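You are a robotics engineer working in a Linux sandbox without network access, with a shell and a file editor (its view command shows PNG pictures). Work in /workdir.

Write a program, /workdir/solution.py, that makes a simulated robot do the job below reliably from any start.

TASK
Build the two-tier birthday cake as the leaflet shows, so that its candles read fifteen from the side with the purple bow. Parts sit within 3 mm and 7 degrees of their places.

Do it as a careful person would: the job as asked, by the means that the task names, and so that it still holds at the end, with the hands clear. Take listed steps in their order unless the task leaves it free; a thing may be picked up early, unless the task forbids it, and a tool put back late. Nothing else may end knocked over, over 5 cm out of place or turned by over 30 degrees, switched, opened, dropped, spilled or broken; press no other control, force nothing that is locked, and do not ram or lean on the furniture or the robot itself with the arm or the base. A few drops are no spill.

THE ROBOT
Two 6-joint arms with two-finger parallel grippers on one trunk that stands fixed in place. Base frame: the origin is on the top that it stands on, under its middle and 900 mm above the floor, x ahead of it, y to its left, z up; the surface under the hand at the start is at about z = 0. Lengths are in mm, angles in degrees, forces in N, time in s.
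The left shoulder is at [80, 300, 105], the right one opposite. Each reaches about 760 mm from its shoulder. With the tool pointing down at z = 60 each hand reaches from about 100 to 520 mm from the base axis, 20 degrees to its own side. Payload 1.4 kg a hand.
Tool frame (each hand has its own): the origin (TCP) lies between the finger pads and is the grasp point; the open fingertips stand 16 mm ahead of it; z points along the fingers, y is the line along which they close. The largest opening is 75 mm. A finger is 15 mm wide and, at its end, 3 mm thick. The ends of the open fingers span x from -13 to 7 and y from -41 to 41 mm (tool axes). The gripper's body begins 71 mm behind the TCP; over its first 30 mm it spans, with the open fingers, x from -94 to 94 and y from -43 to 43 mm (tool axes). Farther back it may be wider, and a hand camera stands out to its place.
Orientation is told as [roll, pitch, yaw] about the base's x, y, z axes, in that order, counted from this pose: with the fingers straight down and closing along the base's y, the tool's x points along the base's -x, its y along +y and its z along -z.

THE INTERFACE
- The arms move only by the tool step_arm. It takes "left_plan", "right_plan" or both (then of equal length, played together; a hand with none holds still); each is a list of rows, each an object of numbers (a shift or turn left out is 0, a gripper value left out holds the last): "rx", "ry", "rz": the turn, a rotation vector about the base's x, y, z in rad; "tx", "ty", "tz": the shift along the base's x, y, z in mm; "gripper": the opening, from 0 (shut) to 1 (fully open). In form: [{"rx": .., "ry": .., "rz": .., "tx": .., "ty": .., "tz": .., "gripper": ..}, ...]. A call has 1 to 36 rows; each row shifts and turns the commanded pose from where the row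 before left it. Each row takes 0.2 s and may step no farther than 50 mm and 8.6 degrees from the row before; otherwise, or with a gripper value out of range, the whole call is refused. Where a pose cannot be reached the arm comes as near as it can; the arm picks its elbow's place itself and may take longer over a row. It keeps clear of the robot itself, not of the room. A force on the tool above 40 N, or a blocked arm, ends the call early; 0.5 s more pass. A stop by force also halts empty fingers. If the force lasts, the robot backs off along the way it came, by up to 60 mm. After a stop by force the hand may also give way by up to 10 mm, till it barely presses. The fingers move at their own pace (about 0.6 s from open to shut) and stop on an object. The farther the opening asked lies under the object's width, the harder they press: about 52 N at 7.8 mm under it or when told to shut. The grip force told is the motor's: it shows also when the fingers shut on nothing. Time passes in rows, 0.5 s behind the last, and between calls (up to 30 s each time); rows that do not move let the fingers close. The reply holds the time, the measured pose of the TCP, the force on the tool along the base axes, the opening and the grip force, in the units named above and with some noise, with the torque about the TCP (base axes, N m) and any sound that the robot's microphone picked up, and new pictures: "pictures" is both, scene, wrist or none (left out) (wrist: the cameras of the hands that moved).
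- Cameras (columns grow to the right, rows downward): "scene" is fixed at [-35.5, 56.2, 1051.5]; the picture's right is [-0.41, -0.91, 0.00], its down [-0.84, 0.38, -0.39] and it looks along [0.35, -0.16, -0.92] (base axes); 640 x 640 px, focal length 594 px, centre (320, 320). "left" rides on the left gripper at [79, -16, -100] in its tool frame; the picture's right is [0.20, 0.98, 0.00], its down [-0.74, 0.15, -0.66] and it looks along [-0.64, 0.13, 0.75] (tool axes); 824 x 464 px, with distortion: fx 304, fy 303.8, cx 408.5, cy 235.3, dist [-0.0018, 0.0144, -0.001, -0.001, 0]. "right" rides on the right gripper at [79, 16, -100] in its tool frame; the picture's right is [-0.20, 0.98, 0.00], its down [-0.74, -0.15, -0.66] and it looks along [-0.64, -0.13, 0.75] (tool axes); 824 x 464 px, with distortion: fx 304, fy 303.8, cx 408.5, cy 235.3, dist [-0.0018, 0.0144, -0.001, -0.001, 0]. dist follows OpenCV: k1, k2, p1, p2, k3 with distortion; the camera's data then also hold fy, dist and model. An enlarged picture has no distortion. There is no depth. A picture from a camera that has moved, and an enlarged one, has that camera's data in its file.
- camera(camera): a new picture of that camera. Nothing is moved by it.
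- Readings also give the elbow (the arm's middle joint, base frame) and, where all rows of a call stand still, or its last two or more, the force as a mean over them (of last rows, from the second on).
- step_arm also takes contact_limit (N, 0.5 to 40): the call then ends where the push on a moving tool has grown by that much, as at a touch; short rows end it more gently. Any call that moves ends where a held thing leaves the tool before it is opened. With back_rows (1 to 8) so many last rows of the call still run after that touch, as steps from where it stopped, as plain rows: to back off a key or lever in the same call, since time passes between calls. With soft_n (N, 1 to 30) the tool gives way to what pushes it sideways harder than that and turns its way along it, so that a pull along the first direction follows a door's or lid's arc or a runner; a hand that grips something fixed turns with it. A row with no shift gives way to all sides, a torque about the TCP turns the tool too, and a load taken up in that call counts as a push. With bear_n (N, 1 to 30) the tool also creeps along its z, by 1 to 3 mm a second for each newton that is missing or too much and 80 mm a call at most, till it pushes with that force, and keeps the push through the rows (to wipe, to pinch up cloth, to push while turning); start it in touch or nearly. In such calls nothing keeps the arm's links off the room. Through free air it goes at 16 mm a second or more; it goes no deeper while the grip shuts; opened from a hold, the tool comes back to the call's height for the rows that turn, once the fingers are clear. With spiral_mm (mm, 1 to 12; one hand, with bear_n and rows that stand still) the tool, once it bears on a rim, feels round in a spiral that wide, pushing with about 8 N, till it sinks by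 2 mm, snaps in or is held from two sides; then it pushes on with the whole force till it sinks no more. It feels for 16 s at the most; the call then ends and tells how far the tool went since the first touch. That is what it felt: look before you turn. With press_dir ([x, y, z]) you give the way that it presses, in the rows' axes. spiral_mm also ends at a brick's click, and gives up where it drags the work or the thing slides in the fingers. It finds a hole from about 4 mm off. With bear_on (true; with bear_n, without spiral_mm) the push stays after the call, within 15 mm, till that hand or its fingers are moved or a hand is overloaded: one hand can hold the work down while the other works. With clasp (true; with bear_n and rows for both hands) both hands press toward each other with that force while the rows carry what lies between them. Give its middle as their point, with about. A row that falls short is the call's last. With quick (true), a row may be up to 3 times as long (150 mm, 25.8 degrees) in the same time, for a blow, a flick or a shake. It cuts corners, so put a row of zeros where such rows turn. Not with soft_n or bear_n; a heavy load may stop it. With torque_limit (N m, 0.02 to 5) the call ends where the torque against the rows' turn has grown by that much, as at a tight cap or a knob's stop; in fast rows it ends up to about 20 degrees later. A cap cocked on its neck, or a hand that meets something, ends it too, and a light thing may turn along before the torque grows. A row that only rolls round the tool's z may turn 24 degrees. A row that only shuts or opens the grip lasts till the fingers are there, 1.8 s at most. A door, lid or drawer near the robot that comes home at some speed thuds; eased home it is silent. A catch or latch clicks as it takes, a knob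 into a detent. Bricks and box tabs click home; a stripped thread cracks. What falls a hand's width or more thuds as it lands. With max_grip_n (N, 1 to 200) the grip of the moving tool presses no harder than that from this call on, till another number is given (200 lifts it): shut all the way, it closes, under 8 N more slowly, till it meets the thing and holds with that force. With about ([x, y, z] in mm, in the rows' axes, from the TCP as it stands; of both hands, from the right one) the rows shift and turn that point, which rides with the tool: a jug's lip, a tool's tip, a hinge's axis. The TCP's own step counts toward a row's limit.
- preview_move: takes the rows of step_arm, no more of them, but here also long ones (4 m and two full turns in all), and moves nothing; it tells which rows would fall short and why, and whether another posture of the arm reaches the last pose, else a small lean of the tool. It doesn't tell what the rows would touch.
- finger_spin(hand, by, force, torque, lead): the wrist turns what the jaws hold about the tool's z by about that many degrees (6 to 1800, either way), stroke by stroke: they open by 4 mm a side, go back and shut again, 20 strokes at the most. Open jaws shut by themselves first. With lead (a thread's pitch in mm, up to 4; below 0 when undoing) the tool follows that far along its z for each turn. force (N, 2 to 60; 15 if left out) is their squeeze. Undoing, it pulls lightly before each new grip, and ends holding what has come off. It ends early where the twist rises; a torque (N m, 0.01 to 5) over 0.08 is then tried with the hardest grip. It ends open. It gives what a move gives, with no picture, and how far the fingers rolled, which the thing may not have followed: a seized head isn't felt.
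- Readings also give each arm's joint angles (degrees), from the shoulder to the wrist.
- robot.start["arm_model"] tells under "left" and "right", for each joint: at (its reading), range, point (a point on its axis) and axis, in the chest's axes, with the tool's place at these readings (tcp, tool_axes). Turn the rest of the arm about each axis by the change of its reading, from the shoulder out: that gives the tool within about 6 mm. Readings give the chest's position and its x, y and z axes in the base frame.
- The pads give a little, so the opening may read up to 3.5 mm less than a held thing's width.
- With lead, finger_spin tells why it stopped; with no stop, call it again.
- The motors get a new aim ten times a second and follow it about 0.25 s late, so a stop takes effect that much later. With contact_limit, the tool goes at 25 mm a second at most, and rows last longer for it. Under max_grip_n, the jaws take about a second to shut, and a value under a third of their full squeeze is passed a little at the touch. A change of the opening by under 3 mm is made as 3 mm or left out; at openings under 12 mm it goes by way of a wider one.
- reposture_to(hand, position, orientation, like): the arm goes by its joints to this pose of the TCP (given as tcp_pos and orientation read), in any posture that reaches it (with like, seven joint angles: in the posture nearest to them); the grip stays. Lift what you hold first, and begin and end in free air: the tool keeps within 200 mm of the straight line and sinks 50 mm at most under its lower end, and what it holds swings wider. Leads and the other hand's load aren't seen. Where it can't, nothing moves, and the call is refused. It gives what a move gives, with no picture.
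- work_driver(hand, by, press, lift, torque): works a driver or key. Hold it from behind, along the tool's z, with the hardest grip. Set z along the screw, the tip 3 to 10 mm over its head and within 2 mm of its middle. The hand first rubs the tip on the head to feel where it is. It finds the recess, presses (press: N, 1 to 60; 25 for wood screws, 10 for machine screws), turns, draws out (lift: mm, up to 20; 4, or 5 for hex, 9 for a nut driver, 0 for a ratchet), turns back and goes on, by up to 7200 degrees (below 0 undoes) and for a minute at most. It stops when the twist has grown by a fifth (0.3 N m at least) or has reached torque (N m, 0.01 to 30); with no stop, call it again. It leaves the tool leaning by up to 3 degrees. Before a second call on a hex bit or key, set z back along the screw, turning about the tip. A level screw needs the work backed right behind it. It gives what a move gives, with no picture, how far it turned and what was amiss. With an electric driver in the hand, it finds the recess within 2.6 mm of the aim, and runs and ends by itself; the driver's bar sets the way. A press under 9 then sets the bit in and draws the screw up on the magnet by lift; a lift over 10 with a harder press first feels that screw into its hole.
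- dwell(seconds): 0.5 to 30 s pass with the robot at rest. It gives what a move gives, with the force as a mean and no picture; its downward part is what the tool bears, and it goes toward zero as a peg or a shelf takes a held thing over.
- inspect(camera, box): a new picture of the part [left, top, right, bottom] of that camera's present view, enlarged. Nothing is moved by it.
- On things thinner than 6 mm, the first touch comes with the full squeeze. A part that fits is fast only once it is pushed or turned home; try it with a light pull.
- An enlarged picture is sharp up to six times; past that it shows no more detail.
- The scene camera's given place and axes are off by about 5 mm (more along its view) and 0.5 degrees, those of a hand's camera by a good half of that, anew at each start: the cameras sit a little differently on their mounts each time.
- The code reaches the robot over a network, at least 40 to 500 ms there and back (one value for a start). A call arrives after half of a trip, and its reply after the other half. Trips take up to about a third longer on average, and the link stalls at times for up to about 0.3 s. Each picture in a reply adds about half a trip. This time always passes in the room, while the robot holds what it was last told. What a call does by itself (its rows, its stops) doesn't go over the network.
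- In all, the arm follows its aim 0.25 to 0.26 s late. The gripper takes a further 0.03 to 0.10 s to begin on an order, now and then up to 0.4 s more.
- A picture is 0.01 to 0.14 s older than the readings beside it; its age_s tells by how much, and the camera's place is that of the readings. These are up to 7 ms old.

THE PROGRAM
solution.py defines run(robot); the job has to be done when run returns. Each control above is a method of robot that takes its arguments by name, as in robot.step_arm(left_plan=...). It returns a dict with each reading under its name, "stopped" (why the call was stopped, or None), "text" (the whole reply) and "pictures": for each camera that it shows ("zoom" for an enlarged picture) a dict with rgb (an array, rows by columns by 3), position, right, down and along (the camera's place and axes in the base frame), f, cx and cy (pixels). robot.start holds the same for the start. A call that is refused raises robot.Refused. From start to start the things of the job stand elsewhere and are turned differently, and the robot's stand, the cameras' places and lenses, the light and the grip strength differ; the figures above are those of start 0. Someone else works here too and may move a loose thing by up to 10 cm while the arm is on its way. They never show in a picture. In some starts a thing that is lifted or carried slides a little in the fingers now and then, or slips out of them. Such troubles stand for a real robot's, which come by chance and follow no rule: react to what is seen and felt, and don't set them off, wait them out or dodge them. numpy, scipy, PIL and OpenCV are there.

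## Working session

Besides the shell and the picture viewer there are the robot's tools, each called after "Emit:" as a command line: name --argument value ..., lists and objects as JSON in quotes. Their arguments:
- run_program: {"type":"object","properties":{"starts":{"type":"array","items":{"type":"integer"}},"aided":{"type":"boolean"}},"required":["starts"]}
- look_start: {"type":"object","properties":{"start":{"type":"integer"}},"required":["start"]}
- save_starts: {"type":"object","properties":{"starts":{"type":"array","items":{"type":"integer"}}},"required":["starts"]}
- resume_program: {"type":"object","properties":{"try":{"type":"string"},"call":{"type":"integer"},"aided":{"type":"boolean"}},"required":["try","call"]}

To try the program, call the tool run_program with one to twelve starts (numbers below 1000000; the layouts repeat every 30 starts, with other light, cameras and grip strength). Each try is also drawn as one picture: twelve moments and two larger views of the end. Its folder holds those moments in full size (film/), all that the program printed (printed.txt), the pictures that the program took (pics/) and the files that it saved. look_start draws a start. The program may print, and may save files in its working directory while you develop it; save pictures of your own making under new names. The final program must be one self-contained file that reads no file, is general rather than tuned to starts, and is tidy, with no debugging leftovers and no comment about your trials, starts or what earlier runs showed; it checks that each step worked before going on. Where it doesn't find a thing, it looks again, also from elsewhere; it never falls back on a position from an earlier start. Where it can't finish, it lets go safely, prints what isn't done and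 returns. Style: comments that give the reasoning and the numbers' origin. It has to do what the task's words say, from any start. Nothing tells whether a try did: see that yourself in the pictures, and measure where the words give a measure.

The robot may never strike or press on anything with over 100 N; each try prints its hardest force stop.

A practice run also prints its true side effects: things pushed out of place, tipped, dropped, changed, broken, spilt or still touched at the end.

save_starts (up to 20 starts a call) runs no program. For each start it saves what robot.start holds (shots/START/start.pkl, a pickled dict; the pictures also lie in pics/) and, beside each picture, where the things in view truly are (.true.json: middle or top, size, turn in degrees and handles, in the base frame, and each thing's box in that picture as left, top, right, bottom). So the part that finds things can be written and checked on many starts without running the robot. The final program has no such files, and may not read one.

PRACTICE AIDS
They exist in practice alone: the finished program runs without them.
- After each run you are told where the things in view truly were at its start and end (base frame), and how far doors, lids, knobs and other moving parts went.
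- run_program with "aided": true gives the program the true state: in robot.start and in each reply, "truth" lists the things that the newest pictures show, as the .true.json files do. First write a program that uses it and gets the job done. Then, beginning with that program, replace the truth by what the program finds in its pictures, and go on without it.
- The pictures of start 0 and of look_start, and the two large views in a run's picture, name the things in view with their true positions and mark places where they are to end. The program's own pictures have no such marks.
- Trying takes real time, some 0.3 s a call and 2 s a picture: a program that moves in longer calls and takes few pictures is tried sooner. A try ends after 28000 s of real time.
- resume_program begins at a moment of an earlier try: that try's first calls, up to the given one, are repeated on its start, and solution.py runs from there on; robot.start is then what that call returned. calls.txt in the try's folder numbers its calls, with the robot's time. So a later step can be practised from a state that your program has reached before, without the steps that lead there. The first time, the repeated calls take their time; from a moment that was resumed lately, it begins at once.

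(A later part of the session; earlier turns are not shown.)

```bash
cd /workdir; cat src/f_move.py
```

```text
# ---------------------------------------------------------------- moving

class Setback(Exception):
    """A step did not work. What follows is to look again and plan anew."""


class Astray(Setback):
    """A thing is not where or how it was thought to be."""

    def __init__(self, thing, message):
        super().__init__(message)
        self.thing = thing


# Fitted to the differences between aims and readings. A joint yields by SAG for each N m of a
# load, and by OWN_SAG for each N m of the arm's weight. It stays put till its aim is ahead by
# FRICTION, and by BINDING more for each N m that it bears.
SAG = np.array([0.7, 0.55, 0.7, 4.2, 5.0, 0]) * DEG
OWN_SAG = np.array([0, 0.03, 0.03, 0, 0.4, 0]) * DEG
FRICTION = np.array([0.36, 0.28, 0.2, 0.66, 0.58, 0.66]) * DEG
BINDING = np.array([0, 0.12, 0.15, 0.38, 1.15, 0]) * DEG
JOINT_SETS = [list(s) for n in (1, 2, 3, 6) for s in itertools.combinations(range(6), n)]


def tool_reading(reply, hand):
    R = Rotation.from_euler("xyz", reply[hand + "_orientation"], degrees=True).as_matrix()
    return pose(reply[hand + "_tcp_pos"], R @ TOOL_DOWN)


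def steps_of(poses):
    """The shifts and turns, in the base's axes, that lead from each pose to the next."""
    turns = Rotation.from_matrix(poses[1:, :3, :3] @ poses[:-1, :3, :3].transpose(0, 2, 1)).as_rotvec()
    return np.hstack([np.diff(poses[:, :3, 3], axis=0), turns])


def rows_of(steps):
    return [dict(zip(("tx", "ty", "tz", "rx", "ry", "rz"), map(float, step))) for step in steps]


def rows_needed(steps):
    """In rows of 47 mm and 8.2 degrees: a little under the interface's limits."""
    return np.maximum(np.linalg.norm(steps[:, :3], axis=1) / 47, np.linalg.norm(steps[:, 3:], axis=1) / (8.2 * DEG))


class Arm:
    """One arm: it turns wanted joint readings into rows, and makes up for the joints' friction."""

    def __init__(self, rig, hand):
        self.rig, self.hand, self.aim = rig, hand, tool_reading(rig.robot.start, hand)
        self.lead, self.travel, self.squeeze = np.zeros(6), np.zeros(6), 0.0
        self.extra = np.zeros((2, 6))      # each joint's sag and friction beyond the model's, as learned on the spot

    @property
    def load(self):
        return sum(MASS[t.shape] for t in self.rig.world.things if t.hand == self.hand)

    @property
    def state(self):
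        return self.rig.world.arms[self.hand]

    @property
    def tool(self):
        return self.rig.world.tool(self.hand)

    def send(self, steps, width=None, **options):
        for first in range(0, len(steps), 36):
            rows = rows_of(steps[first:first + 36])
            if width is not None:
                rows[0]["gripper"] = float(np.clip(width / 75, 0, 1))
            reply = self.rig.robot.step_arm(**{self.hand + "_plan": rows}, **options)
            self.rig.read(reply)
            if reply["stopped"] or "out of reach" in reply["text"]:
                self.take_bearings(reply)
                raise Setback(f"the {self.hand} arm stopped: {reply['stopped'] or 'out of reach'}")

    def take_bearings(self, reply):
        """After a stop the aim is the measured pose. After a shortfall it has to be made so."""
        self.aim, self.lead, self.extra = tool_reading(reply, self.hand), np.zeros(6), np.zeros((2, 6))
        if not reply["stopped"]:
            self.rig.world.shunned[self.hand].append(self.state.q)
            with contextlib.suppress(self.rig.robot.Refused):
                self.rig.read(self.rig.robot.reposture_to(
                    hand=self.hand, position=reply[self.hand + "_tcp_pos"], orientation=reply[self.hand + "_orientation"],
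                    like=reply[self.hand + "_joint angles"]))

    def follow(self, path, width=None):
        """Goes through readings, a row for each, with each joint's aim ahead by its friction."""
        aims, before = [], self.state.q
        for q in path:
            self.lead = np.clip(self.lead + (q - before) / (0.1 * DEG), -1, 1)
            self.travel = np.clip(self.travel + (q - before) / (0.5 * DEG), -1, 1)
            own, whole = weight_torques(q, 0), weight_torques(q, self.load)
            friction = FRICTION + BINDING * np.abs(whole) + self.extra[1]
            aim = q + friction * self.lead - SAG * (whole - own) - OWN_SAG * own + self.extra[0]
            aims.append(np.clip(aim, JOINT_MIN + DEG, JOINT_MAX - DEG))
            before = q
        poses = np.concatenate([self.aim[None], forward(self.hand, np.array(aims))])
        steps = steps_of(poses)
        parts = np.maximum(np.ceil(rows_needed(steps)), 1).astype(int)
        self.aim = poses[-1]
        self.send(np.vstack([np.repeat(steps / parts[:, None], parts, axis=0), np.zeros((1, 6))]), width)

    def path_along(self, legs, pace=1.0):
        """A route's readings row by row, easing into and out of each leg so that no corner is cut."""
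        path = []
        for leg in legs:
            count = max(1.5 * rows_needed(steps_of(forward(self.hand, leg))).max() * (len(leg) - 1),
                        np.abs(leg[-1] - leg[0]).max() / (8 * DEG))
            u = np.linspace(0, 1, int(count / pace) + 3)[1:]
            at = (u - 0.5 * np.sin(2 * np.pi * u) / (2 * np.pi)) * (len(leg) - 1)
            path.append(np.array([np.interp(at, range(len(leg)), joint) for joint in leg.T]).T)
        return np.vstack(path)

    def first_barred(self, path):
        """Asks the robot, which has its own idea of how near an arm may come to the rest of it.

        Gives the first posture that it would not reach, or None.
        """
        path = path[np.linspace(0, len(path) - 1, min(len(path), 36)).astype(int)]
        rows = rows_of(steps_of(np.concatenate([self.aim[None], forward(self.hand, path)])))
        try:
            short = re.search(r"fall short: row (\d+)", self.rig.robot.preview_move(**{self.hand + "_plan": rows})["text"])
        except self.rig.robot.Refused:
            return None
        return path[int(short[1]) - 1] if short else None

    def readings_for(self, tool):
        """The readings at a nearby pose of the tool, with the play that the way there takes up."""
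        world, q = self.rig.world, self.state.q
        for _ in range(2):
            q = world.readings_for(self.hand, tool, self.load,
                                   np.clip(self.travel + (q - self.state.q) / (0.5 * DEG), -1, 1), 1)
        return q

    def slide(self, goal, width=None, step=9.0, anyhow=False):
        """Takes the tool straight to a pose, `step` mm a row; the other arm makes way if need be.

        anyhow: for a retreat, which is made as far as the joints' limits allow.
        """
        start = self.tool
        twist = to_twist(inv(start) @ goal)
        count = int(max(np.linalg.norm(twist[:3]), 200 * np.linalg.norm(twist[3:])) / step) + 1
        path = self.readings_for(start @ from_twist(np.linspace(0, 1, count + 1)[1:, None] * twist))
        if not anyhow and joint_room(path).min() < min(joint_room(self.state.q), 0) - DEG:
            raise Setback(f"the {self.hand} arm would pass a joint's limit")
        path = np.clip(path, JOINT_MIN + DEG, JOINT_MAX - DEG)
        if self.first_barred(path) is not None:
            with contextlib.suppress(Setback):
                self.rig.make_way(OTHER[self.hand])
        self.follow(path, width)

    def shift_joints(self, change):
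        """Moves some joints a little; gives what they fell short by. The others are eased, so that they stay."""
        wanted, moved = self.state.q + change, change != 0
        self.lead = np.where(moved, np.sign(change), 0.3 * self.lead)
        self.follow([wanted])
        return (wanted - self.state.q) * moved

    def effects(self, point):
        """6 x 6: how each joint shifts a point of the tool and turns the tool, in the base's axes."""
        return joint_twists(self.hand, self.rig.world.true_joints(self.hand, self.state), pose(apply(self.tool, point[None])[0]))

    def settle(self, goal, point, weights, within, tries):
        """Corrects the tool's pose till the weighted miss of a point on it is `within` of its goal.

        A joint that is moved lands some 0.2 degrees off, so the fewest that will do are moved.
        """
        for left in range(tries, -1, -1):
            miss = weights @ steps_of(np.array([self.tool @ pose(point), goal @ pose(point)]))[0]
            if np.linalg.norm(miss) < within or not left:
                return np.linalg.norm(miss)
            J, changes = weights @ self.effects(point), np.zeros((len(JOINT_SETS), 6))
            least, most = np.minimum(JOINT_MIN + 2 * DEG - self.state.q, 0), np.maximum(JOINT_MAX - 2 * DEG - self.state.q, 0)
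            for change, joints in zip(changes, JOINT_SETS):
                change[joints] = np.linalg.solve(J[:, joints].T @ J[:, joints] + 100 * np.eye(len(joints)), J[:, joints].T @ miss)
            changes = np.clip(changes, least, most)
            expected = ((changes @ J.T - miss) ** 2).sum(1) + (0.12 * DEG) ** 2 * (changes != 0) @ (J ** 2).sum(0)
            change = changes[expected.argmin()]
            short = np.clip(self.shift_joints(change), -0.8 * DEG, 0.8 * DEG)
            self.extra = np.clip(self.extra + [0.35 * short, 0.15 * short * np.sign(change)],
                                 np.array([[-1.5], [-0.3]]) * DEG, np.array([[1.5], [0.6]]) * DEG)

    def dip(self, point, drop):
        """Lowers a point of the tool by the shoulder alone, so that the other joints' friction keeps the aim true."""
        self.shift_joints(np.eye(6)[1] * -drop / self.effects(point)[2, 1])

    def poke(self, goal, tip, lever, within, past):
        """Dips a held part's tip so far past its goal at a hole's mouth, from 5.5 mm above.

        What counts is the miss that is left where the shoulder's arc comes down to the goal's
        height. lever: how far from the tip a turn's error tells.
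        """
        arc, mouth = self.effects(tip)[:, 1], apply(goal, tip[None])[0]
        arc = arc / arc[2]
        weights = np.diag([1, 1, 0, lever, lever, lever]) @ (np.eye(6) - np.outer(arc, np.eye(6)[2]))
        weights[2, 2] = 0.12
        self.settle(pose(mouth) @ from_twist(5.5 * arc) @ pose(-mouth) @ goal, tip, weights, within, 8)
        self.dip(tip, apply(self.tool, tip[None])[0, 2] - mouth[2] + past)

    def open_to(self, width):
        self.send(np.zeros((2, 6)), width)

    def shut(self):
        self.send(np.zeros((6, 6)), 0, max_grip_n=25)

    def shut_gently(self):
        """Grips the small cake's 12 mm dowel. That takes 4.5 N, at which it is 10 mm thick; from 7 N on it is dented.

        The limit on the force is passed at the touch, so the fingers start from right beside the dowel.
        They move in steps of 3 mm, and one more step would crush it. So the limit is lowered at once,
        which keeps them where they are, and a grip that has come out too weak is not tightened but begun anew, once the cake has rested.
        """
        for _ in range(8):
            self.send(np.zeros((3, 6)), 12.4, max_grip_n=200)
            with contextlib.suppress(Setback):
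                self.send(np.zeros((1, 6)), 0, max_grip_n=10)
                self.send(np.zeros((1, 6)), max_grip_n=6)
                self.send(np.zeros((1, 6)), max_grip_n=1)
                if self.state.width < (10.15 if self.squeeze > 5 else 9.95):
                    return
            self.send(np.zeros((20, 6)), 19, max_grip_n=200)

    def holds(self):
        return self.state.width > 0.8 and self.squeeze > 1.5


class Rig:
    """Both arms with their cameras, and the filter that they feed."""

    def __init__(self, robot):
        self.robot, self.arms = robot, {}
        self.world = World({hand: ArmState(inverse(hand, tool_reading(robot.start, hand)), np.zeros(6),
                                           robot.start[hand + "_gripper_width"]) for hand in HANDS})
        self.arms = {hand: Arm(self, hand) for hand in HANDS}
        self.views = [View(hand, robot.start["pictures"][hand], self.world.arms) for hand in HANDS]

    def read(self, reply):
        for hand, arm in self.arms.items():
            arm.squeeze = reply[hand + "_finger_force"]
            self.world.arm_moved(hand, ArmState(inverse(hand, tool_reading(reply, hand)), arm.travel,
                                                reply[hand + "_gripper_width"], arm.load))

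    def picture(self, hand):
        # A row that stands still lets the arm come to rest, and gives readings along with the picture.
        reply = self.robot.step_arm(**{hand + "_plan": [{"tx": 0}]}, pictures="wrist")
        self.read(reply)
        self.views = self.views[-35:] + [View(hand, reply["pictures"][hand], self.world.arms)]
        return self.views[-1]

    def space(self, hand, extra=()):
        other = OTHER[hand]
        return Space(self.world, hand, others=[self.world.arm_solids(other, self.world.arms[other]), *extra])

    def go(self, hand, q, width=None, extra=(), ask=True):
        """Takes an arm to readings q by a clear route. With `ask`, the other arm makes way if need be."""
        arm = self.arms[hand]
        level = any(t.hand == hand and t.shape is SMALL_CAKE for t in self.world.things)
        wide, alone = max(arm.state.width, width or 0), Space(self.world, hand, others=list(extra))
        start = np.clip(arm.state.q, USEFUL_MIN + 2.5 * DEG, JOINT_MAX - 2.5 * DEG)
        for attempt in range(4):
            if ask and (attempt or self.space(hand, extra).gap(q[None], wide)[0] < alone.gap(q[None], wide, MARGIN)[0] - 2):
                self.make_way(OTHER[hand], [*extra, self.world.arm_solids(hand, ArmState(q, 0, wide))], extra)
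            space = self.space(hand, extra)
            legs = (level_route(space, wide, *self.world.chain_at(hand, np.array([start, q]), space.load)[0]) if level
                    else route(space, wide, start, q))
            if legs is not None:
                path = arm.path_along(legs, 0.5 if level else 1)
                if (barred := arm.first_barred(path)) is None:
                    arm.extra = np.zeros((2, 6))
                    return arm.follow(path, width)
                self.world.shunned[hand].append(barred)
            elif attempt or not ask:
                break
        self.world.shunned[hand] += [q] * ask
        raise Setback(f"no clear route for the {hand} arm")

    def make_way(self, hand, clear_of=(), extra=()):
        """Parks an empty hand, farther out if the first place is too near to these solids."""
        state = self.world.arms[hand]
        park = PARKS[hand][Space(self.world, hand, others=list(clear_of)).gap(PARKS[hand], state.width, 50).argmax()]
        if not any(t.hand == hand for t in self.world.things) and np.abs(state.q - park).max() > 5 * DEG:
            self.go(hand, park, extra=extra, ask=False)

    def stand_back(self):
        """Parks both hands. One may be in the other's way, so each has two goes."""
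        for hand in HANDS * 2:
            with contextlib.suppress(Setback):
                self.make_way(hand)
```

```bash
cd /workdir; cat src/h_job.py
```

```text
# ---------------------------------------------------------------- the job

TRIES = 12           # for each place


class Place:
    """Where a part belongs: at a pose in the frame of one of the cakes, in a step of the leaflet."""

    def __init__(self, step, shape, base, *position):
        self.step, self.shape, self.base, self.local = step, shape, base, pose(position)
        self.thing = None


class Job:
    def __init__(self, robot):
        self.rig = Rig(robot)
        self.world, self.arms, self.eyes = self.rig.world, self.rig.arms, Lookout(self.rig)
        self.aim = None          # the place that the part in hand is meant for
        self.places = [
            *(Place(2, PILLAR, BIG_CAKE, x, y, BIG_TOP - 32) for x, y in PILLAR_HOLES),
            *(Place(3, ROSES[name], BIG_CAKE, x, y, BIG_TOP - 24) for name, holes in ROSE_HOLES.items() for x, y in holes),
            Place(4, SMALL_CAKE, BIG_CAKE, 0, 0, BIG_TOP + 62 - SMALL_PEG),
            Place(5, CROWN, SMALL_CAKE, 0, 0, SMALL_TOP),
            *(Place(6, CANDLES[name], SMALL_CAKE, x, y, SMALL_TOP - CANDLE_PEG) for name, (x, y) in SLOTS.items())]

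    def base(self, place):
        return self.world.named(place.base)[0]

    def seat(self, place):
        return self.base(place).T @ place.local

    def sits(self, place, thing):
        """Whether a part is measured to be in a place: the task's limits, and half a mm for the measuring."""
        off = inv(self.seat(place) @ thing.shape.middle) @ self.world.where(thing) @ thing.shape.middle
        turn = angle_between(off[:3, 2], UP) if thing.shape.round else np.linalg.norm(to_twist(off)[3:])
        return np.linalg.norm(off[:2, 3]) < 3.5 and abs(off[2, 3]) < 3 and turn < 7 * DEG

    def loose(self, shape):
        return [t for t in self.world.named(shape) if t not in [place.thing for place in self.places]]

    # -- gripping

    def take(self, plan):
        """Grips a part where it lies, or from the other hand."""
        thing, hand, giver, arm = plan.thing, plan.hand, plan.thing.hand, self.arms[plan.hand]

        def tool(back):
            return self.world.where(thing) @ plan.grip @ pose((0, 0, -back))

        self.rig.go(hand, self.world.readings_for(hand, tool(BACK)), plan.width + SPARE, ask=giver is None)
        outside = arm.tool
        try:
            for back in (BACK / 2, 0):
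                self.confirm(plan, first=back > 0)
                arm.slide(tool(back), plan.width + SPARE)
                arm.settle(tool(back), np.zeros(3), np.diag([1, 1, 0.7, 25, 25, 25]), 2.5 if back else 1.5, 3)
            arm.shut_gently() if thing.shape is SMALL_CAKE else arm.shut()
            if not (arm.holds() and plan.width - 7 < arm.state.width < plan.width + 6):
                self.world.shunned[hand].append(arm.state.q)
                raise Astray(thing, f"the fingers missed the {thing.shape.name}")
        except Setback:
            arm.open_to(plan.width + SPARE)
            arm.slide(outside, anyhow=True)
            raise
        self.world.hand_to(thing, hand)
        self.withdraw(giver) if giver else self.lift(thing)
        self.gauge(thing)

    def lift(self, thing):
        """Lifts a part just gripped. If that is stopped, the part is put back, to be gripped anew."""
        arm, stood = self.arms[thing.hand], self.world.where(thing)
        try:
            arm.slide(shifted(arm.tool, lift_height(thing.shape, stood) * UP))
        except Setback:
            if arm.holds():
                with contextlib.suppress(Setback):
                    arm.slide(stood @ inv(thing.T), step=5, anyhow=True)
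                self.let_go(thing)
                self.world.reset(thing, stood, (2, 4))
            raise

    def confirm(self, plan, first):
        """Checks from close by that a part is as the plan has it, and that the grip still has room."""
        thing = plan.thing
        if thing.hand:
            self.eyes.gauge(thing, [plan.hand, thing.hand][:1 + first], (0.7, 2) if first else (0.2, 0.5))
            return
        before = thing.T
        if self.eyes.look(plan.hand, thing)[0] < (FITS_WELL if first and not thing.sought else FITS):
            raise Astray(thing, f"the {thing.shape.name} is not as it was")
        space, tools = Space(self.world, plan.hand, [thing], []), np.array([before, thing.T]) @ plan.grip
        was, now = space.gap(space.joints(tools), plan.width + SPARE)
        if now < min(was, 0) - 3:
            raise Setback(f"the {thing.shape.name} calls for another grip")

    def gauge(self, thing):
        """Makes sure of a part's pose in the hand; where the hand's own camera cannot, the other helps."""
        hand, eyes, colours = thing.hand, [], set(thing.shape.samples)
        if self.eyes.gauge(thing, [hand], (1.5, 4)) >= colours:
            return
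        for _ in range(3):
            eyes.append(self.world.camera(self.rig.views[-1 - bool(eyes)])[:3, 3])
            seen = self.eyes.view_from(OTHER[hand], apply(self.world.where(thing), thing.shape.skin), eyes, without=[thing], rise=(5, 60))
            found = self.eyes.gauge(thing, [OTHER[hand]] * seen + [hand], (1.5, 4))
            # Where the other hand does not get to, what could be checked has to do for now.
            if found >= colours or found and not seen:
                return
        if found:
            return
        self.lay_down(thing)
        raise Astray(thing, f"the {thing.shape.name} could not be made out in the hand")

    def withdraw(self, hand):
        """Eases the arm, so that it does not spring, opens the fingers and backs them out."""
        arm = self.arms[hand]
        for move in (lambda: arm.shift_joints(np.zeros(6)), lambda: arm.open_to(arm.state.width + LET_GO + 2),
                     lambda: arm.slide(arm.tool @ pose((0, 0, -BACK)), anyhow=True)):
            with contextlib.suppress(Setback):
                move()

    def let_go(self, thing):
        hand = thing.hand
        self.world.hand_to(thing, None)
        self.withdraw(hand)

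    def set_down(self, thing, T):
        hand, arm = thing.hand, self.arms[thing.hand]
        self.rig.go(hand, self.world.readings_for(hand, shifted(T, 26 * UP) @ inv(thing.T), arm.load))
        self.eyes.gauge(thing, [hand], (1, 2))
        for height in (12, -2):
            arm.slide(shifted(T, height * UP) @ inv(thing.T), step=5)
            arm.settle(shifted(T, height * UP) @ inv(thing.T), thing.T[:3, 3], np.diag([1, 1, 0.1, 40, 40, 40]), 2.5, 3 * (height > 0))
        self.let_go(thing)
        self.world.reset(thing, T, (3, 3, 1, 1, 1, 4))
        self.eyes.look(hand, thing)

    def lay_down(self, thing):
        """Frees the hand: the small cake goes back where it stood, any other part onto the bare table."""
        T = thing.stood if thing.shape is SMALL_CAKE else resting_place(self.world, thing)
        if T is None:
            raise Setback(f"no room to lay the {thing.shape.name} down")
        self.set_down(thing, T)

    # -- placing

    def put(self, plan, place):
        """Fits a held part into its seat, lets it go, and checks that it sits."""
        thing, hand, base = plan.thing, plan.hand, self.base(place)
        Fitting(self.eyes, plan, base, place.local).run()
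        self.let_go(thing)
        # Let go, the part drops home and rights itself; the small cake may also stay up on the pillars.
        T = self.seat(place) @ pose(R=rot(2, to_twist(inv(self.seat(place)) @ thing.T)[5] * thing.shape.round))
        if thing.shape is SMALL_CAKE:
            self.world.reset(thing, shifted(T, 3 * UP), (1.5, 1.5, 4, 3, 3, 2))
        else:
            self.world.reset(thing, T, (1, 1, 3, 2, 2, 2))
        shares = [self.eyes.look(camera, base, thing)[1] for camera in (OTHER[hand], hand)]
        if not any(share >= FITS for share in shares):
            raise Astray(thing, f"the {thing.shape.name} is not seen in its place")
        if not self.sits(place, thing):
            # One view tells little of depth, and taking a part out again has its own risks.
            self.world.loosen(thing, (2, 3))
            self.eyes.look_round([thing], 3, rise=(15, 50))
        if not self.sits(place, thing):
            raise Setback(f"the {thing.shape.name} does not sit right")

    def carry(self, thing, place):
        """Gets a held part into its place, from hand to hand if need be."""
        for _ in range(5):
            plan = plan_held(self.world, thing, self.seat(place))
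            if plan.cost == np.inf:
                break
            if plan.at is None:
                return self.put(plan, place)
            self.rig.go(thing.hand, self.world.readings_for(thing.hand, plan.at @ inv(thing.T)))
            self.take(plan)
        self.lay_down(thing)
        raise Astray(thing, f"the {thing.shape.name} could not be got to its place with that grip")

    def hardest_first(self, places):
        """A place that its neighbours would make hard to reach is filled before them."""
        def cost(place):
            others = [p.shape.solids.at(self.seat(p)) for p in places if p is not place]
            return min(place_costs(self.world, hand, place.shape, Grips.of(place.shape), self.seat(place), others).min()
                       for hand in HANDS)

        return sorted(places, key=cost, reverse=True) if len(places) > 1 else places

    def fetch(self, places):
        """Picks up a part for one of these places."""
        known = [place for place in self.hardest_first(places) if self.loose(place.shape)]
        if not known:
            return self.eyes.seek_everywhere()
        options = []
        for bold, place in itertools.product((False, True), known):
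            options.append((plan_pick(self.world, self.loose(place.shape), self.seat(place), bold), place))
            if options[-1][0].cost < 5 * HANDOVER_COST:
                break
        plan, place = min(options, key=lambda option: option[0].cost)
        if plan.cost == np.inf:
            self.world.shunned = {hand: [] for hand in HANDS}
            raise Astray(self.loose(place.shape)[0], f"no grip suits the {place.shape.name}")
        if plan.thing.score < SURE and not plan.thing.sought:
            return self.eyes.seek(plan.thing)
        self.aim, plan.thing.stood = place, plan.thing.T
        self.take(plan)
        if plan.at is not None:
            self.set_down(plan.thing, plan.at)

    def fill(self, places):
        """One attempt to fill one of these places, from whatever state the last one left."""
        held = [t for t in self.world.things if t.hand]
        if not held:
            self.fetch(places)
        for thing in [t for t in self.world.things if t.hand]:
            self.carry(thing, self.aim)

    def recover(self, setback):
        """Makes the model true again after a setback."""
        lost = [setback.thing] if isinstance(setback, Astray) and not setback.thing.hand else []
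        for thing in [t for t in self.world.things if t.hand]:
            self.arms[thing.hand].send(np.zeros((3, 6)))
            if not self.arms[thing.hand].holds():
                self.world.hand_to(thing, None)
                lost.append(thing)
        for thing in lost:
            self.eyes.seek(thing)

    def open_places(self):
        """The places still to be filled in the first unfinished step of the leaflet."""
        for step in sorted({place.step for place in self.places}):
            places = [place for place in self.places if place.step == step]
            for place in places:
                if place.thing not in self.world.things:
                    place.thing = next((t for t in self.loose(place.shape) if not t.hand and self.sits(place, t)), None)
                    if place.thing:
                        self.world.shunned = {hand: [] for hand in HANDS}
            if not all(place.thing for place in places):
                return [place for place in places if not place.thing]
        return []

    def review(self):
        """Looks at the finished cake from several sides. A part that no view finds in its place is sought anew."""
        places = [place for place in self.places if place.shape is not PILLAR]
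        for place in places:
            self.world.loosen(place.thing, (1, 2))
        shares = self.eyes.look_round([place.thing for place in places], 4, distance=(230, 330), rise=(10, 45))
        for place, seen in zip(places, np.transpose(shares)):
            if (seen < FITS).sum() > 1 and not (seen >= FITS).any() or not self.sits(place, place.thing):
                raise Astray(place.thing, f"the {place.shape.name} has not stayed in its place")

    def build(self):
        """Works through the leaflet; tells whether all is done."""
        tries = collections.Counter()
        while True:
            places = self.open_places()
            state = sum(place.thing is not None for place in self.places)
            tries[state] += 1
            if tries[state] > TRIES:
                return False
            try:
                if not places:
                    self.review()
                    return True
                self.fill(places)
            except Setback as setback:
                print(setback)
                with contextlib.suppress(Setback):
                    self.recover(setback)

    def stand_clear(self):
        for thing in [t for t in self.world.things if t.hand] * 3:
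            with contextlib.suppress(Setback):
                if thing.hand:
                    self.lay_down(thing)
        self.rig.stand_back()


def run(robot):
    job = Job(robot)
    try:
        job.eyes.survey()
    except Setback as setback:
        print(f"Nothing is built: {setback}.")
        return
    done = job.build()
    job.stand_clear()
    missing = [place.shape.name for place in job.places if place.thing not in job.world.things]
    print("The cake is built." if done else f"Not done: {', '.join(missing) or 'the last check'}.")
```

```bash
cd /workdir; cat src/g_look.py src/g_put.py
```

```text
# ---------------------------------------------------------------- looking

# Postures (degrees) that show the table from many sides and with all joints well turned, so that
# the arms' errors can be told apart. They and the ways between them keep the hand above the
# height of the cakes, and away from the far side, where tall things stand.
SURVEY = {
    "right": [(26, -2, 106, 78, -65, 22), (43, 8, 80, 74, -19, 98), (14, -31, 110, 75, -52, 100), (-5, -48, 120, 78, -48, 61),
              (34, -37, 99, 76, 26, -49), (-9, -42, 79, 72, 39, -110), (-48, -5, 77, 72, -3, -109), (-10, -16, 83, 79, 54, -56)],
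    "left": [(-33, -46, 122, 79, 73, -42), (-34, -39, 82, 80, 56, -96), (-10, -13, 92, 81, 31, -88), (-16, -14, 67, 60, 5, -106),
             (21, 14, 48, 77, 5, -111), (-38, 14, 65, 79, -14, 6), (-40, -6, 61, 78, -32, 71), (-21, -20, 53, 68, 20, 110),
             (-10, 8, 74, 80, -46, 94), (13, 1, 91, 75, -42, 100), (3, -26, 91, 79, -59, 55)]}
PARTS = [*CANDLES.values(), *2 * list(ROSES.values()), *4 * [PILLAR], CROWN]
UNSEEN = Solids.of(box((150, 760), (-700, 700), (0, 112)))      # where parts may stand that are not yet found
FITS, FITS_WELL = 0.55, 0.68      # shares of an outline found: true poses reach the first, wrong ones seldom the second
ASTRAY = 135         # how far from its last place a part is sought first: it may have been moved by 100 mm


def rate(thing, fits):
    """How well a thing fits in some views, at best as well as its worst colour; and the colours seen."""
    found = {colour: max(lines.found.get(colour, -1) for _, lines in fits) for colour in thing.shape.samples if fits}
    found = {colour: share for colour, share in found.items() if share >= 0}
    return (min(np.mean([lines.share for _, lines in fits]), *found.values()) if found else 0), set(found)


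class Lookout:
    """Takes the pictures that keep the world's model true."""

    def __init__(self, rig):
        self.rig, self.world = rig, rig.world
        self.cake, self.ghosts = None, []

    def look(self, hand, *things):
        """Takes a picture and learns from it. Gives the share of each thing's outline found; nan if out of sight."""
        view = self.rig.picture(hand)
        for landmark in [self.cake, *self.world.named(*BOARDS.values())]:
            if landmark not in things:
                self.world.measure(view, landmark, need=0.65)
        fits = [self.world.measure(view, thing, need=FITS) for thing in things]
        return [np.nan if lines is None else lines.share for lines in fits]

    def view_from(self, hand, points, seen_from=(), extra=(), without=(), **options):
        """Moves a hand's camera to where it sees the points; tells whether it got there."""
        if any(t.hand == hand for t in self.world.things):
            return False
        other = self.world.arm_solids(OTHER[hand], self.world.arms[OTHER[hand]])
        blockers = Solids.join(self.world.solids(without) + [other] + [s for s in extra if s is not UNSEEN])
        for q in viewpoint(self.rig.space(hand, extra), points, seen_from, blockers=blockers, **options)[:3]:
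            with contextlib.suppress(Setback):
                self.rig.go(hand, q, 10, extra, ask=False)
                return True
        return False

    def survey(self):
        """Finds the big things and the arms' errors, then the bow and the parts."""
        def visit(hand, q, width=2):
            arm = self.rig.arms[hand]
            # A posture that is not quite reached gives as good a view.
            with contextlib.suppress(Setback):
                arm.follow(arm.path_along([np.linspace(arm.state.q, q, 60)]), width)

        for hand in HANDS:
            # The fingers stay open on the way up: a part may be standing between them.
            visit(hand, HOME, None)
            self.rig.picture(hand)
            visit(hand, PARKS[hand][0])
        for attempt in range(2):
            for hand, postures in SURVEY.items():
                visit(hand, HOME)
                # A second round raises the shoulder, which gives other views and only more clearance.
                for q in np.array(postures) * DEG - np.array([0, 8, 0, 0, 0, 0]) * DEG * attempt:
                    visit(hand, q)
                    self.rig.picture(hand)
                visit(hand, HOME)
                visit(hand, PARKS[hand][0])
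            self.cake = find_landmarks(self.world, self.rig.views)
            if self.cake:
                break
        else:
            raise Setback("the large cake is not to be seen")
        find_bottle(self.world, self.rig.views)
        find_small_cake(self.world, self.rig.views, (100, -620, 0), (520, 200, 24))
        self.find_bow()
        self.cover((110, -620), (400, -100), 3)
        self.cover((150, -50), (690, 500), 3)
        self.find_missing(*TABLE)

    def cover(self, low, high, most, distance=(260, 400)):
        """Takes pictures of those places in a box that fewer than four views show, `most` at most."""
        points = np.stack(np.meshgrid(np.arange(low[0], high[0], 25), np.arange(low[1], high[1], 25), 24.0), -1).reshape(-1, 3)
        points[np.linalg.norm(points[:, :2] - self.cake.T[:2, 3], axis=1) < 100, 2] += BIG_TOP - 10
        points = points[Solids.join(self.world.solids() + [ROOM]).gap(points, 0) > 8]
        near = np.linalg.norm(points[:, None] - points, axis=-1) < 130
        eyes, seen, lack = [], [], np.full(len(points), 4.0)

        def count(view):
            camera = self.world.camera(view)
            eyes.append(camera[:3, 3])
            seen.append(view.shows(view.pixels(apply(inv(camera), points))) & ~self.world.blockers(view).hide(eyes[-1], points))
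            np.maximum(lack - seen[-1], 0, out=lack)

        for view in self.rig.views:
            count(view)
        for _ in range(most):
            if (near @ lack ** 2).max(initial=0) < 30:
                return
            which = near[(near @ lack ** 2).argmax()] & (lack > 0)
            before = [eye for eye, shown in zip(eyes, seen) if shown[which].mean() > 0.5]
            for hand in HANDS[::1 if points[which, 1].mean() > -60 else -1]:
                self.rig.make_way(OTHER[hand], extra=[UNSEEN])
                if self.view_from(hand, points[which], before, [UNSEEN], distance=distance, rise=(35, 80)):
                    self.look(hand)
                    count(self.rig.views[-1])
                    which &= ~seen[-1]
                    break
            # What stays hidden must not use up all the pictures.
            lack[which] = np.maximum(lack[which] - 1, 0)

    def find_bow(self):
        """Turns the large cake's frame so that its x axis points at the bow."""
        for attempt in range(7):
            shares, seen = bow_shares(self.world, self.rig.views, self.cake)
            open_ = (shares > 0.05) | (seen < 0.6)
            if shares.max() > 0.4 or open_.sum() == 1:
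                side = shares.argmax() if shares.max() > 0.4 else open_.argmax()
                self.world.reset(self.cake, self.cake.T @ pose(R=rot(2, side * np.pi / 2)), (0.7, 0.7, 0.2, 0.1, 0.1, 0.4))
                return
            # Of the sides that may have it, the one nearest to the robot is the easiest to see.
            sides = [self.cake.T @ pose(R=rot(2, k * np.pi / 2)) for k in np.flatnonzero(open_ | ~open_.any())]
            side = sorted(sides, key=lambda T: T[0, 0])[attempt // 2 % len(sides)]
            hand = "left" if side[1, 0] > -0.5 else "right"
            if self.view_from(hand, apply(side, BOW * (1.03, 1.03, 1)), extra=[UNSEEN], facing=side[:3, 0], rise=(30, 65)):
                self.look(hand)
        raise Setback("the bow is not to be seen")

    def find_missing(self, low, high):
        """Looks in the present views for all parts that the model lacks, within a box."""
        known = list(self.world.things)
        if not self.world.named(SMALL_CAKE):
            find_small_cake(self.world, self.rig.views, (*low[:2], 0), (*high[:2], 24 if high[2] < 120 else 144))
        wanted = [shape for shape in dict.fromkeys(PARTS) for _ in range(PARTS.count(shape) - len(self.world.named(shape)))]
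        likely = np.array([t.T[:3, :3] for t in self.world.named(BOARDS["right"], SMALL_CAKE)] or [np.eye(3)])
        if wanted:
            find_parts(self.world, self.rig.views, wanted, low, high, likely, self.ghosts)
        return [thing for thing in self.world.things if thing not in known]

    def look_round(self, things, count, measure=True, **options):
        """Takes pictures of things from several sides, with both hands if they get there. Gives the shares."""
        points = np.vstack([apply(self.world.where(t), t.shape.skin[:max(40 // len(things), 8)]) for t in things])
        near, far = HANDS[::1 if points[:, 1].mean() > -60 else -1]
        eyes, shares = [], []
        for hand in (near, near, far, far, near, near):
            if len(eyes) < count:
                with contextlib.suppress(Setback):
                    self.rig.make_way(OTHER[hand])
                if self.view_from(hand, points, eyes, without=things, **options):
                    shares.append(self.look(hand, *things * measure))
                    eyes.append(self.world.camera(self.rig.views[-1])[:3, 3])
        return shares

    def seek(self, thing):
        """Forgets where a part was, and looks for it: right there, then round there, then everywhere."""
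        middle = (self.world.where(thing) @ thing.shape.middle)[:3, 3]
        self.rig.stand_back()
        self.rig.views = []
        self.look_round([thing], 4, False, rise=(25, 65))
        found = [thing]
        for reach in (40, ASTRAY):
            low, high = np.maximum(middle - reach, TABLE[0]), np.minimum(middle + reach, TABLE[1])
            low[2], high[2] = TABLE[0][2], 280 if np.linalg.norm(middle[:2] - self.cake.T[:2, 3]) < 150 else TABLE[1][2]
            if reach == ASTRAY:
                self.cover(low, high, 6, (190, 320))
            for part in found:
                self.world.remove(part)
            found = self.find_missing(low, high)
            for part in found:
                part.sought = True
            if any(part.shape is thing.shape and part.score > SURE for part in found):
                return
        if not any(part.shape is thing.shape for part in found):
            self.ghosts.append(middle)
            self.seek_everywhere()

    def seek_everywhere(self):
        self.rig.stand_back()
        self.rig.views = []
        self.cover(*TABLE, 22)
        self.find_missing(TABLE[0], (*TABLE[1][:2], 112))

    def gauge(self, thing, hands, spread_, *bases, wide=True):
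        """Measures how a held part sits in the fingers, with these hands' cameras.

        Gives the colours that were made out; none if the part was not. wide: it may have swung far.
        """
        world, views = self.world, []
        if not self.rig.arms[thing.hand].holds():
            raise Setback(f"the {thing.shape.name} has slipped out")
        for hand in hands:
            self.look(hand, *bases)
            views.append(self.rig.views[-1])
        if thing.shape is SMALL_CAKE:
            # The whole cake narrows by as much as its 12 mm dowel does between the fingers.
            thing.looks = SMALL_CAKE.squeezed(thing.T[1, :3], min(world.arms[thing.hand].width / 12 + 0.02, 1))
        world.loosen(thing, spread_)
        fits = [(view, lines) for view in views for lines in [world.fit(view, thing)] if lines is not None]
        if wide and rate(thing, fits)[0] < FITS_WELL:
            fits = self.refind(thing, views, fits)
        share, colours = rate(thing, fits)
        if share < FITS:
            return set()
        for view, lines in fits:
            world.measure(view, thing, lines.T, FITS)
        return colours

    def refind(self, thing, views, fits):
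        """Tries other poses for a held part, and moves it to one that fits clearly better. Gives the fits.

        It may have slid, or swung about the line along which the fingers close; a rose's round
        head may have rolled any way.
        """
        world, held, doubt = self.world, thing.T, self.world.P[thing.index].copy()
        poses = [pose(R=rot(1, swing * DEG)) @ held for swing in (0, 20, -20, 45, -45, 70, -70)]
        if thing.shape in ROSES.values():
            head = pose((0, 0, STATIONS[thing.shape][0][0]))
            poses += list(held @ head @ pose(R=frame(spread(60), (0.36, 0.48, 0.8))) @ inv(head))
        best, colours = (max(rate(thing, fits)[0], FITS), None, fits), set(thing.shape.samples)
        for T in poses:
            world.reset(thing, T, (3.5, 9))
            others = line_up(world, views, thing)[1]
            share, seen = rate(thing, others)
            # A pose that hides what would tell against it is no evidence.
            share -= 0.03 if T is poses[0] else 0.15 if seen >= colours else 1
            best = max(best, (share, thing.T, others), key=lambda option: option[0])
        if best[1] is None:
            thing.T, world.P[thing.index], world.P[:, thing.index] = held, doubt, doubt.T
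        else:
            world.reset(thing, best[1], (2, 5))
        return best[2]
# ---------------------------------------------------------------- fitting a part into its seat

# How far a part's tip may miss and still be led in: the hole's half width less the tip's.
CATCH = {PILLAR: 4.5, SMALL_CAKE: 2.2, CROWN: 2.2, **dict.fromkeys(ROSES.values(), 3), **dict.fromkeys(CANDLES.values(), 2)}


class Fitting:
    """The way of a held part into its seat, watched by both cameras."""

    def __init__(self, eyes, plan, base, local):
        """The seat is the pose `local` on the thing `base`."""
        self.eyes, self.world, self.base, self.local = eyes, eyes.world, base, local
        self.thing, self.hand, self.arm = plan.thing, plan.hand, eyes.rig.arms[plan.hand]
        self.depth, self.catch, self.name = SINKS[plan.thing.shape], CATCH[plan.thing.shape], plan.thing.shape.name
        self.planned, self.turn = plan.thing.T, plan.grip @ plan.thing.T     # the turn it goes in with
        self.sides = []          # the places from which the other camera has looked
        # The small cake hides most of the large one, so the pillars serve as landmarks too.
        self.marks = [base] + self.world.named(PILLAR) * (plan.thing.shape is SMALL_CAKE)

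    @property
    def seat(self):
        return self.base.T @ self.local

    def tool(self, height, aside=(0, 0)):
        """The tool's pose with the part so far above its seat."""
        return shifted(self.seat, (*aside, height)) @ self.turn @ inv(self.thing.T)

    def height(self):
        return self.world.where(self.thing)[2, 3] - self.seat[2, 3]

    def way(self):
        """Readings on the way down, and on the way out without the part."""
        tools = [self.tool(self.depth + 18), self.tool(self.depth / 2), self.tool(0), self.tool(0) @ pose((0, 0, -BACK))]
        return self.world.readings_for(self.hand, np.array(tools), self.arm.load)

    def rise_to(self, height):
        self.arm.slide(shifted(self.arm.tool, (height - self.height()) * UP), anyhow=True)

    def change_side(self):
        """Takes the other camera to a new side of the seat, out of this arm's way; tells whether it got there."""
        sweep = [self.world.arm_solids(self.hand, ArmState(q, 0, self.arm.state.width + LET_GO)) for q in self.way()]
        points = np.vstack([self.thing.shape.skin, np.outer(np.linspace(-4, self.depth / 2, 20), UP)])
        before = self.sides + [apply(self.tool(0), CAMERA[self.hand][None, :3, 3])[0]]
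        moved = self.eyes.view_from(OTHER[self.hand], apply(shifted(self.seat, (self.depth + 6) * UP), points),
                                    before, sweep, [self.thing], rise=(10, 42))
        self.sides.append((self.world.tool(OTHER[self.hand]) @ CAMERA[OTHER[self.hand]])[:3, 3])
        return moved

    def gauge(self, spread_, wide=True):
        return self.eyes.gauge(self.thing, [OTHER[self.hand], self.hand], spread_, *self.marks, wide=wide)

    def sight(self, spread_, sides):
        """Measures the part, from so many more sides if need be, till its tip is known to a quarter of the catch."""
        seen = self.gauge(spread_)
        for _ in range(sides):
            if seen and self.world.tip_doubt(self.thing, self.base) < self.catch / 4 or not self.change_side():
                break
            seen = self.gauge((0.1, 0.2))
        if not seen:
            raise Setback(f"the {self.name} cannot be made out above its place")
        space = Space(self.world, self.hand, [self.thing], [])
        if (np.linalg.norm(to_twist(inv(self.planned) @ self.thing.T)[3:]) > 12 * DEG
                or space.gap(self.way(), self.arm.state.width + LET_GO).min() < GRAZE - 2):
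            raise Setback(f"the {self.name} sits otherwise in the fingers than was planned for")

    def run(self):
        """Ends with the part ready to be let go; after a setback it is held well above its seat."""
        self.eyes.rig.go(self.hand, self.way()[0])
        self.change_side()
        self.sight((2.5, 5), 2)
        try:
            self.perch() if self.thing.shape is SMALL_CAKE else self.plug()
        except Setback:
            self.rise_to(max(self.depth + 18, self.height()))
            raise

    def plug(self):
        """Pokes the part into its hole. If the measured spot is missed twice, spots round it are tried."""
        spread_ = (0.3, 0.6)
        for aside in np.vstack([np.zeros((2, 2)), circle(0.8 * self.catch, 0, n=5)[[0, 2, 4, 1, 3], :2]]):
            self.arm.slide(self.tool(self.depth + 6, aside))
            self.sight(spread_, 2 * (len(self.sides) < 5))
            self.arm.poke(self.tool(self.depth, aside), self.thing.T[:3, 3], 20, self.catch / 3, 6)
            if self.sink():
                return
            self.rise_to(self.depth + 5)
            spread_ = (1, 2.5)
        self.world.shunned[self.hand].append(self.arm.state.q)
        raise Setback(f"the {self.name} does not find its way in")

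    def sink(self):
        """Lowers the part as far as it goes; tells whether that is far enough for it to drop home."""
        enough = max(self.depth - 12, 3.5)
        stalled = False
        # Short steps keep the push under 7 N, should the part stand on the hole's rim. The joints'
        # friction may swallow such a step, but not a dip.
        while (before := self.height()) > 1:
            dipped = stalled or before > self.depth - 5
            self.arm.dip(self.thing.T[:3, 3], 5) if dipped else self.arm.slide(self.tool(max(before - 10, -3)), step=4)
            stalled = self.height() > before - 1.5
            if stalled and dipped:
                break
        # The hand also sinks when the part slides between the fingers.
        if self.height() > enough or not self.gauge((2, 3), wide=False) or self.height() > enough:
            return False
        if self.height() > 1.5:
            self.rise_to(max(self.height() - 10, -4))
        return True

    def perch(self):
        """Holds the small cake just above the pillars' heads: at a touch, the eased arm would push it on.

        Squeezed, its pegs stand up to 8 mm inside their holes along the fingers' line, and spring into
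        them when it is let go. That evens out 1.5 mm along this line, but nothing across it.
        """
        pegs, aside = np.array([(x, y, 0) for x, y in PILLAR_HOLES]), np.zeros(2)
        # What is good enough grows with each try, from half of the catch to all of it.
        for within in np.linspace(0.5, 1, 8) * self.catch:
            self.arm.slide(self.tool(self.depth + 7, aside))
            self.sight((0.5, 1), 2 * (len(self.sides) < 4))
            self.arm.poke(self.tool(self.depth + 1.5, aside), self.thing.T[:3, 3], 45, self.catch / 3, 0)
            if self.height() > self.depth + 3:
                self.arm.dip(self.thing.T[:3, 3], self.height() - self.depth - 1.5)
            seen = self.gauge((0.5, 0.7), wide=False)
            misses = (apply(self.world.where(self.thing), pegs) - apply(self.seat, pegs)) * (1, 1, 0)
            aside = np.clip(aside - 0.3 * misses.mean(0)[:2], -3, 3)
            line = unit(self.arm.tool[:3, 1] * (1, 1, 0))
            misses -= line * np.clip(misses.mean(0) @ line, -1.5, 1.5)
            if seen and np.linalg.norm(misses, axis=1).max() < within and self.height() < self.depth + 3.5:
                return
            self.rise_to(self.depth + 6)
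        raise Setback(f"the {self.name} cannot be stood true on the pillars")
```

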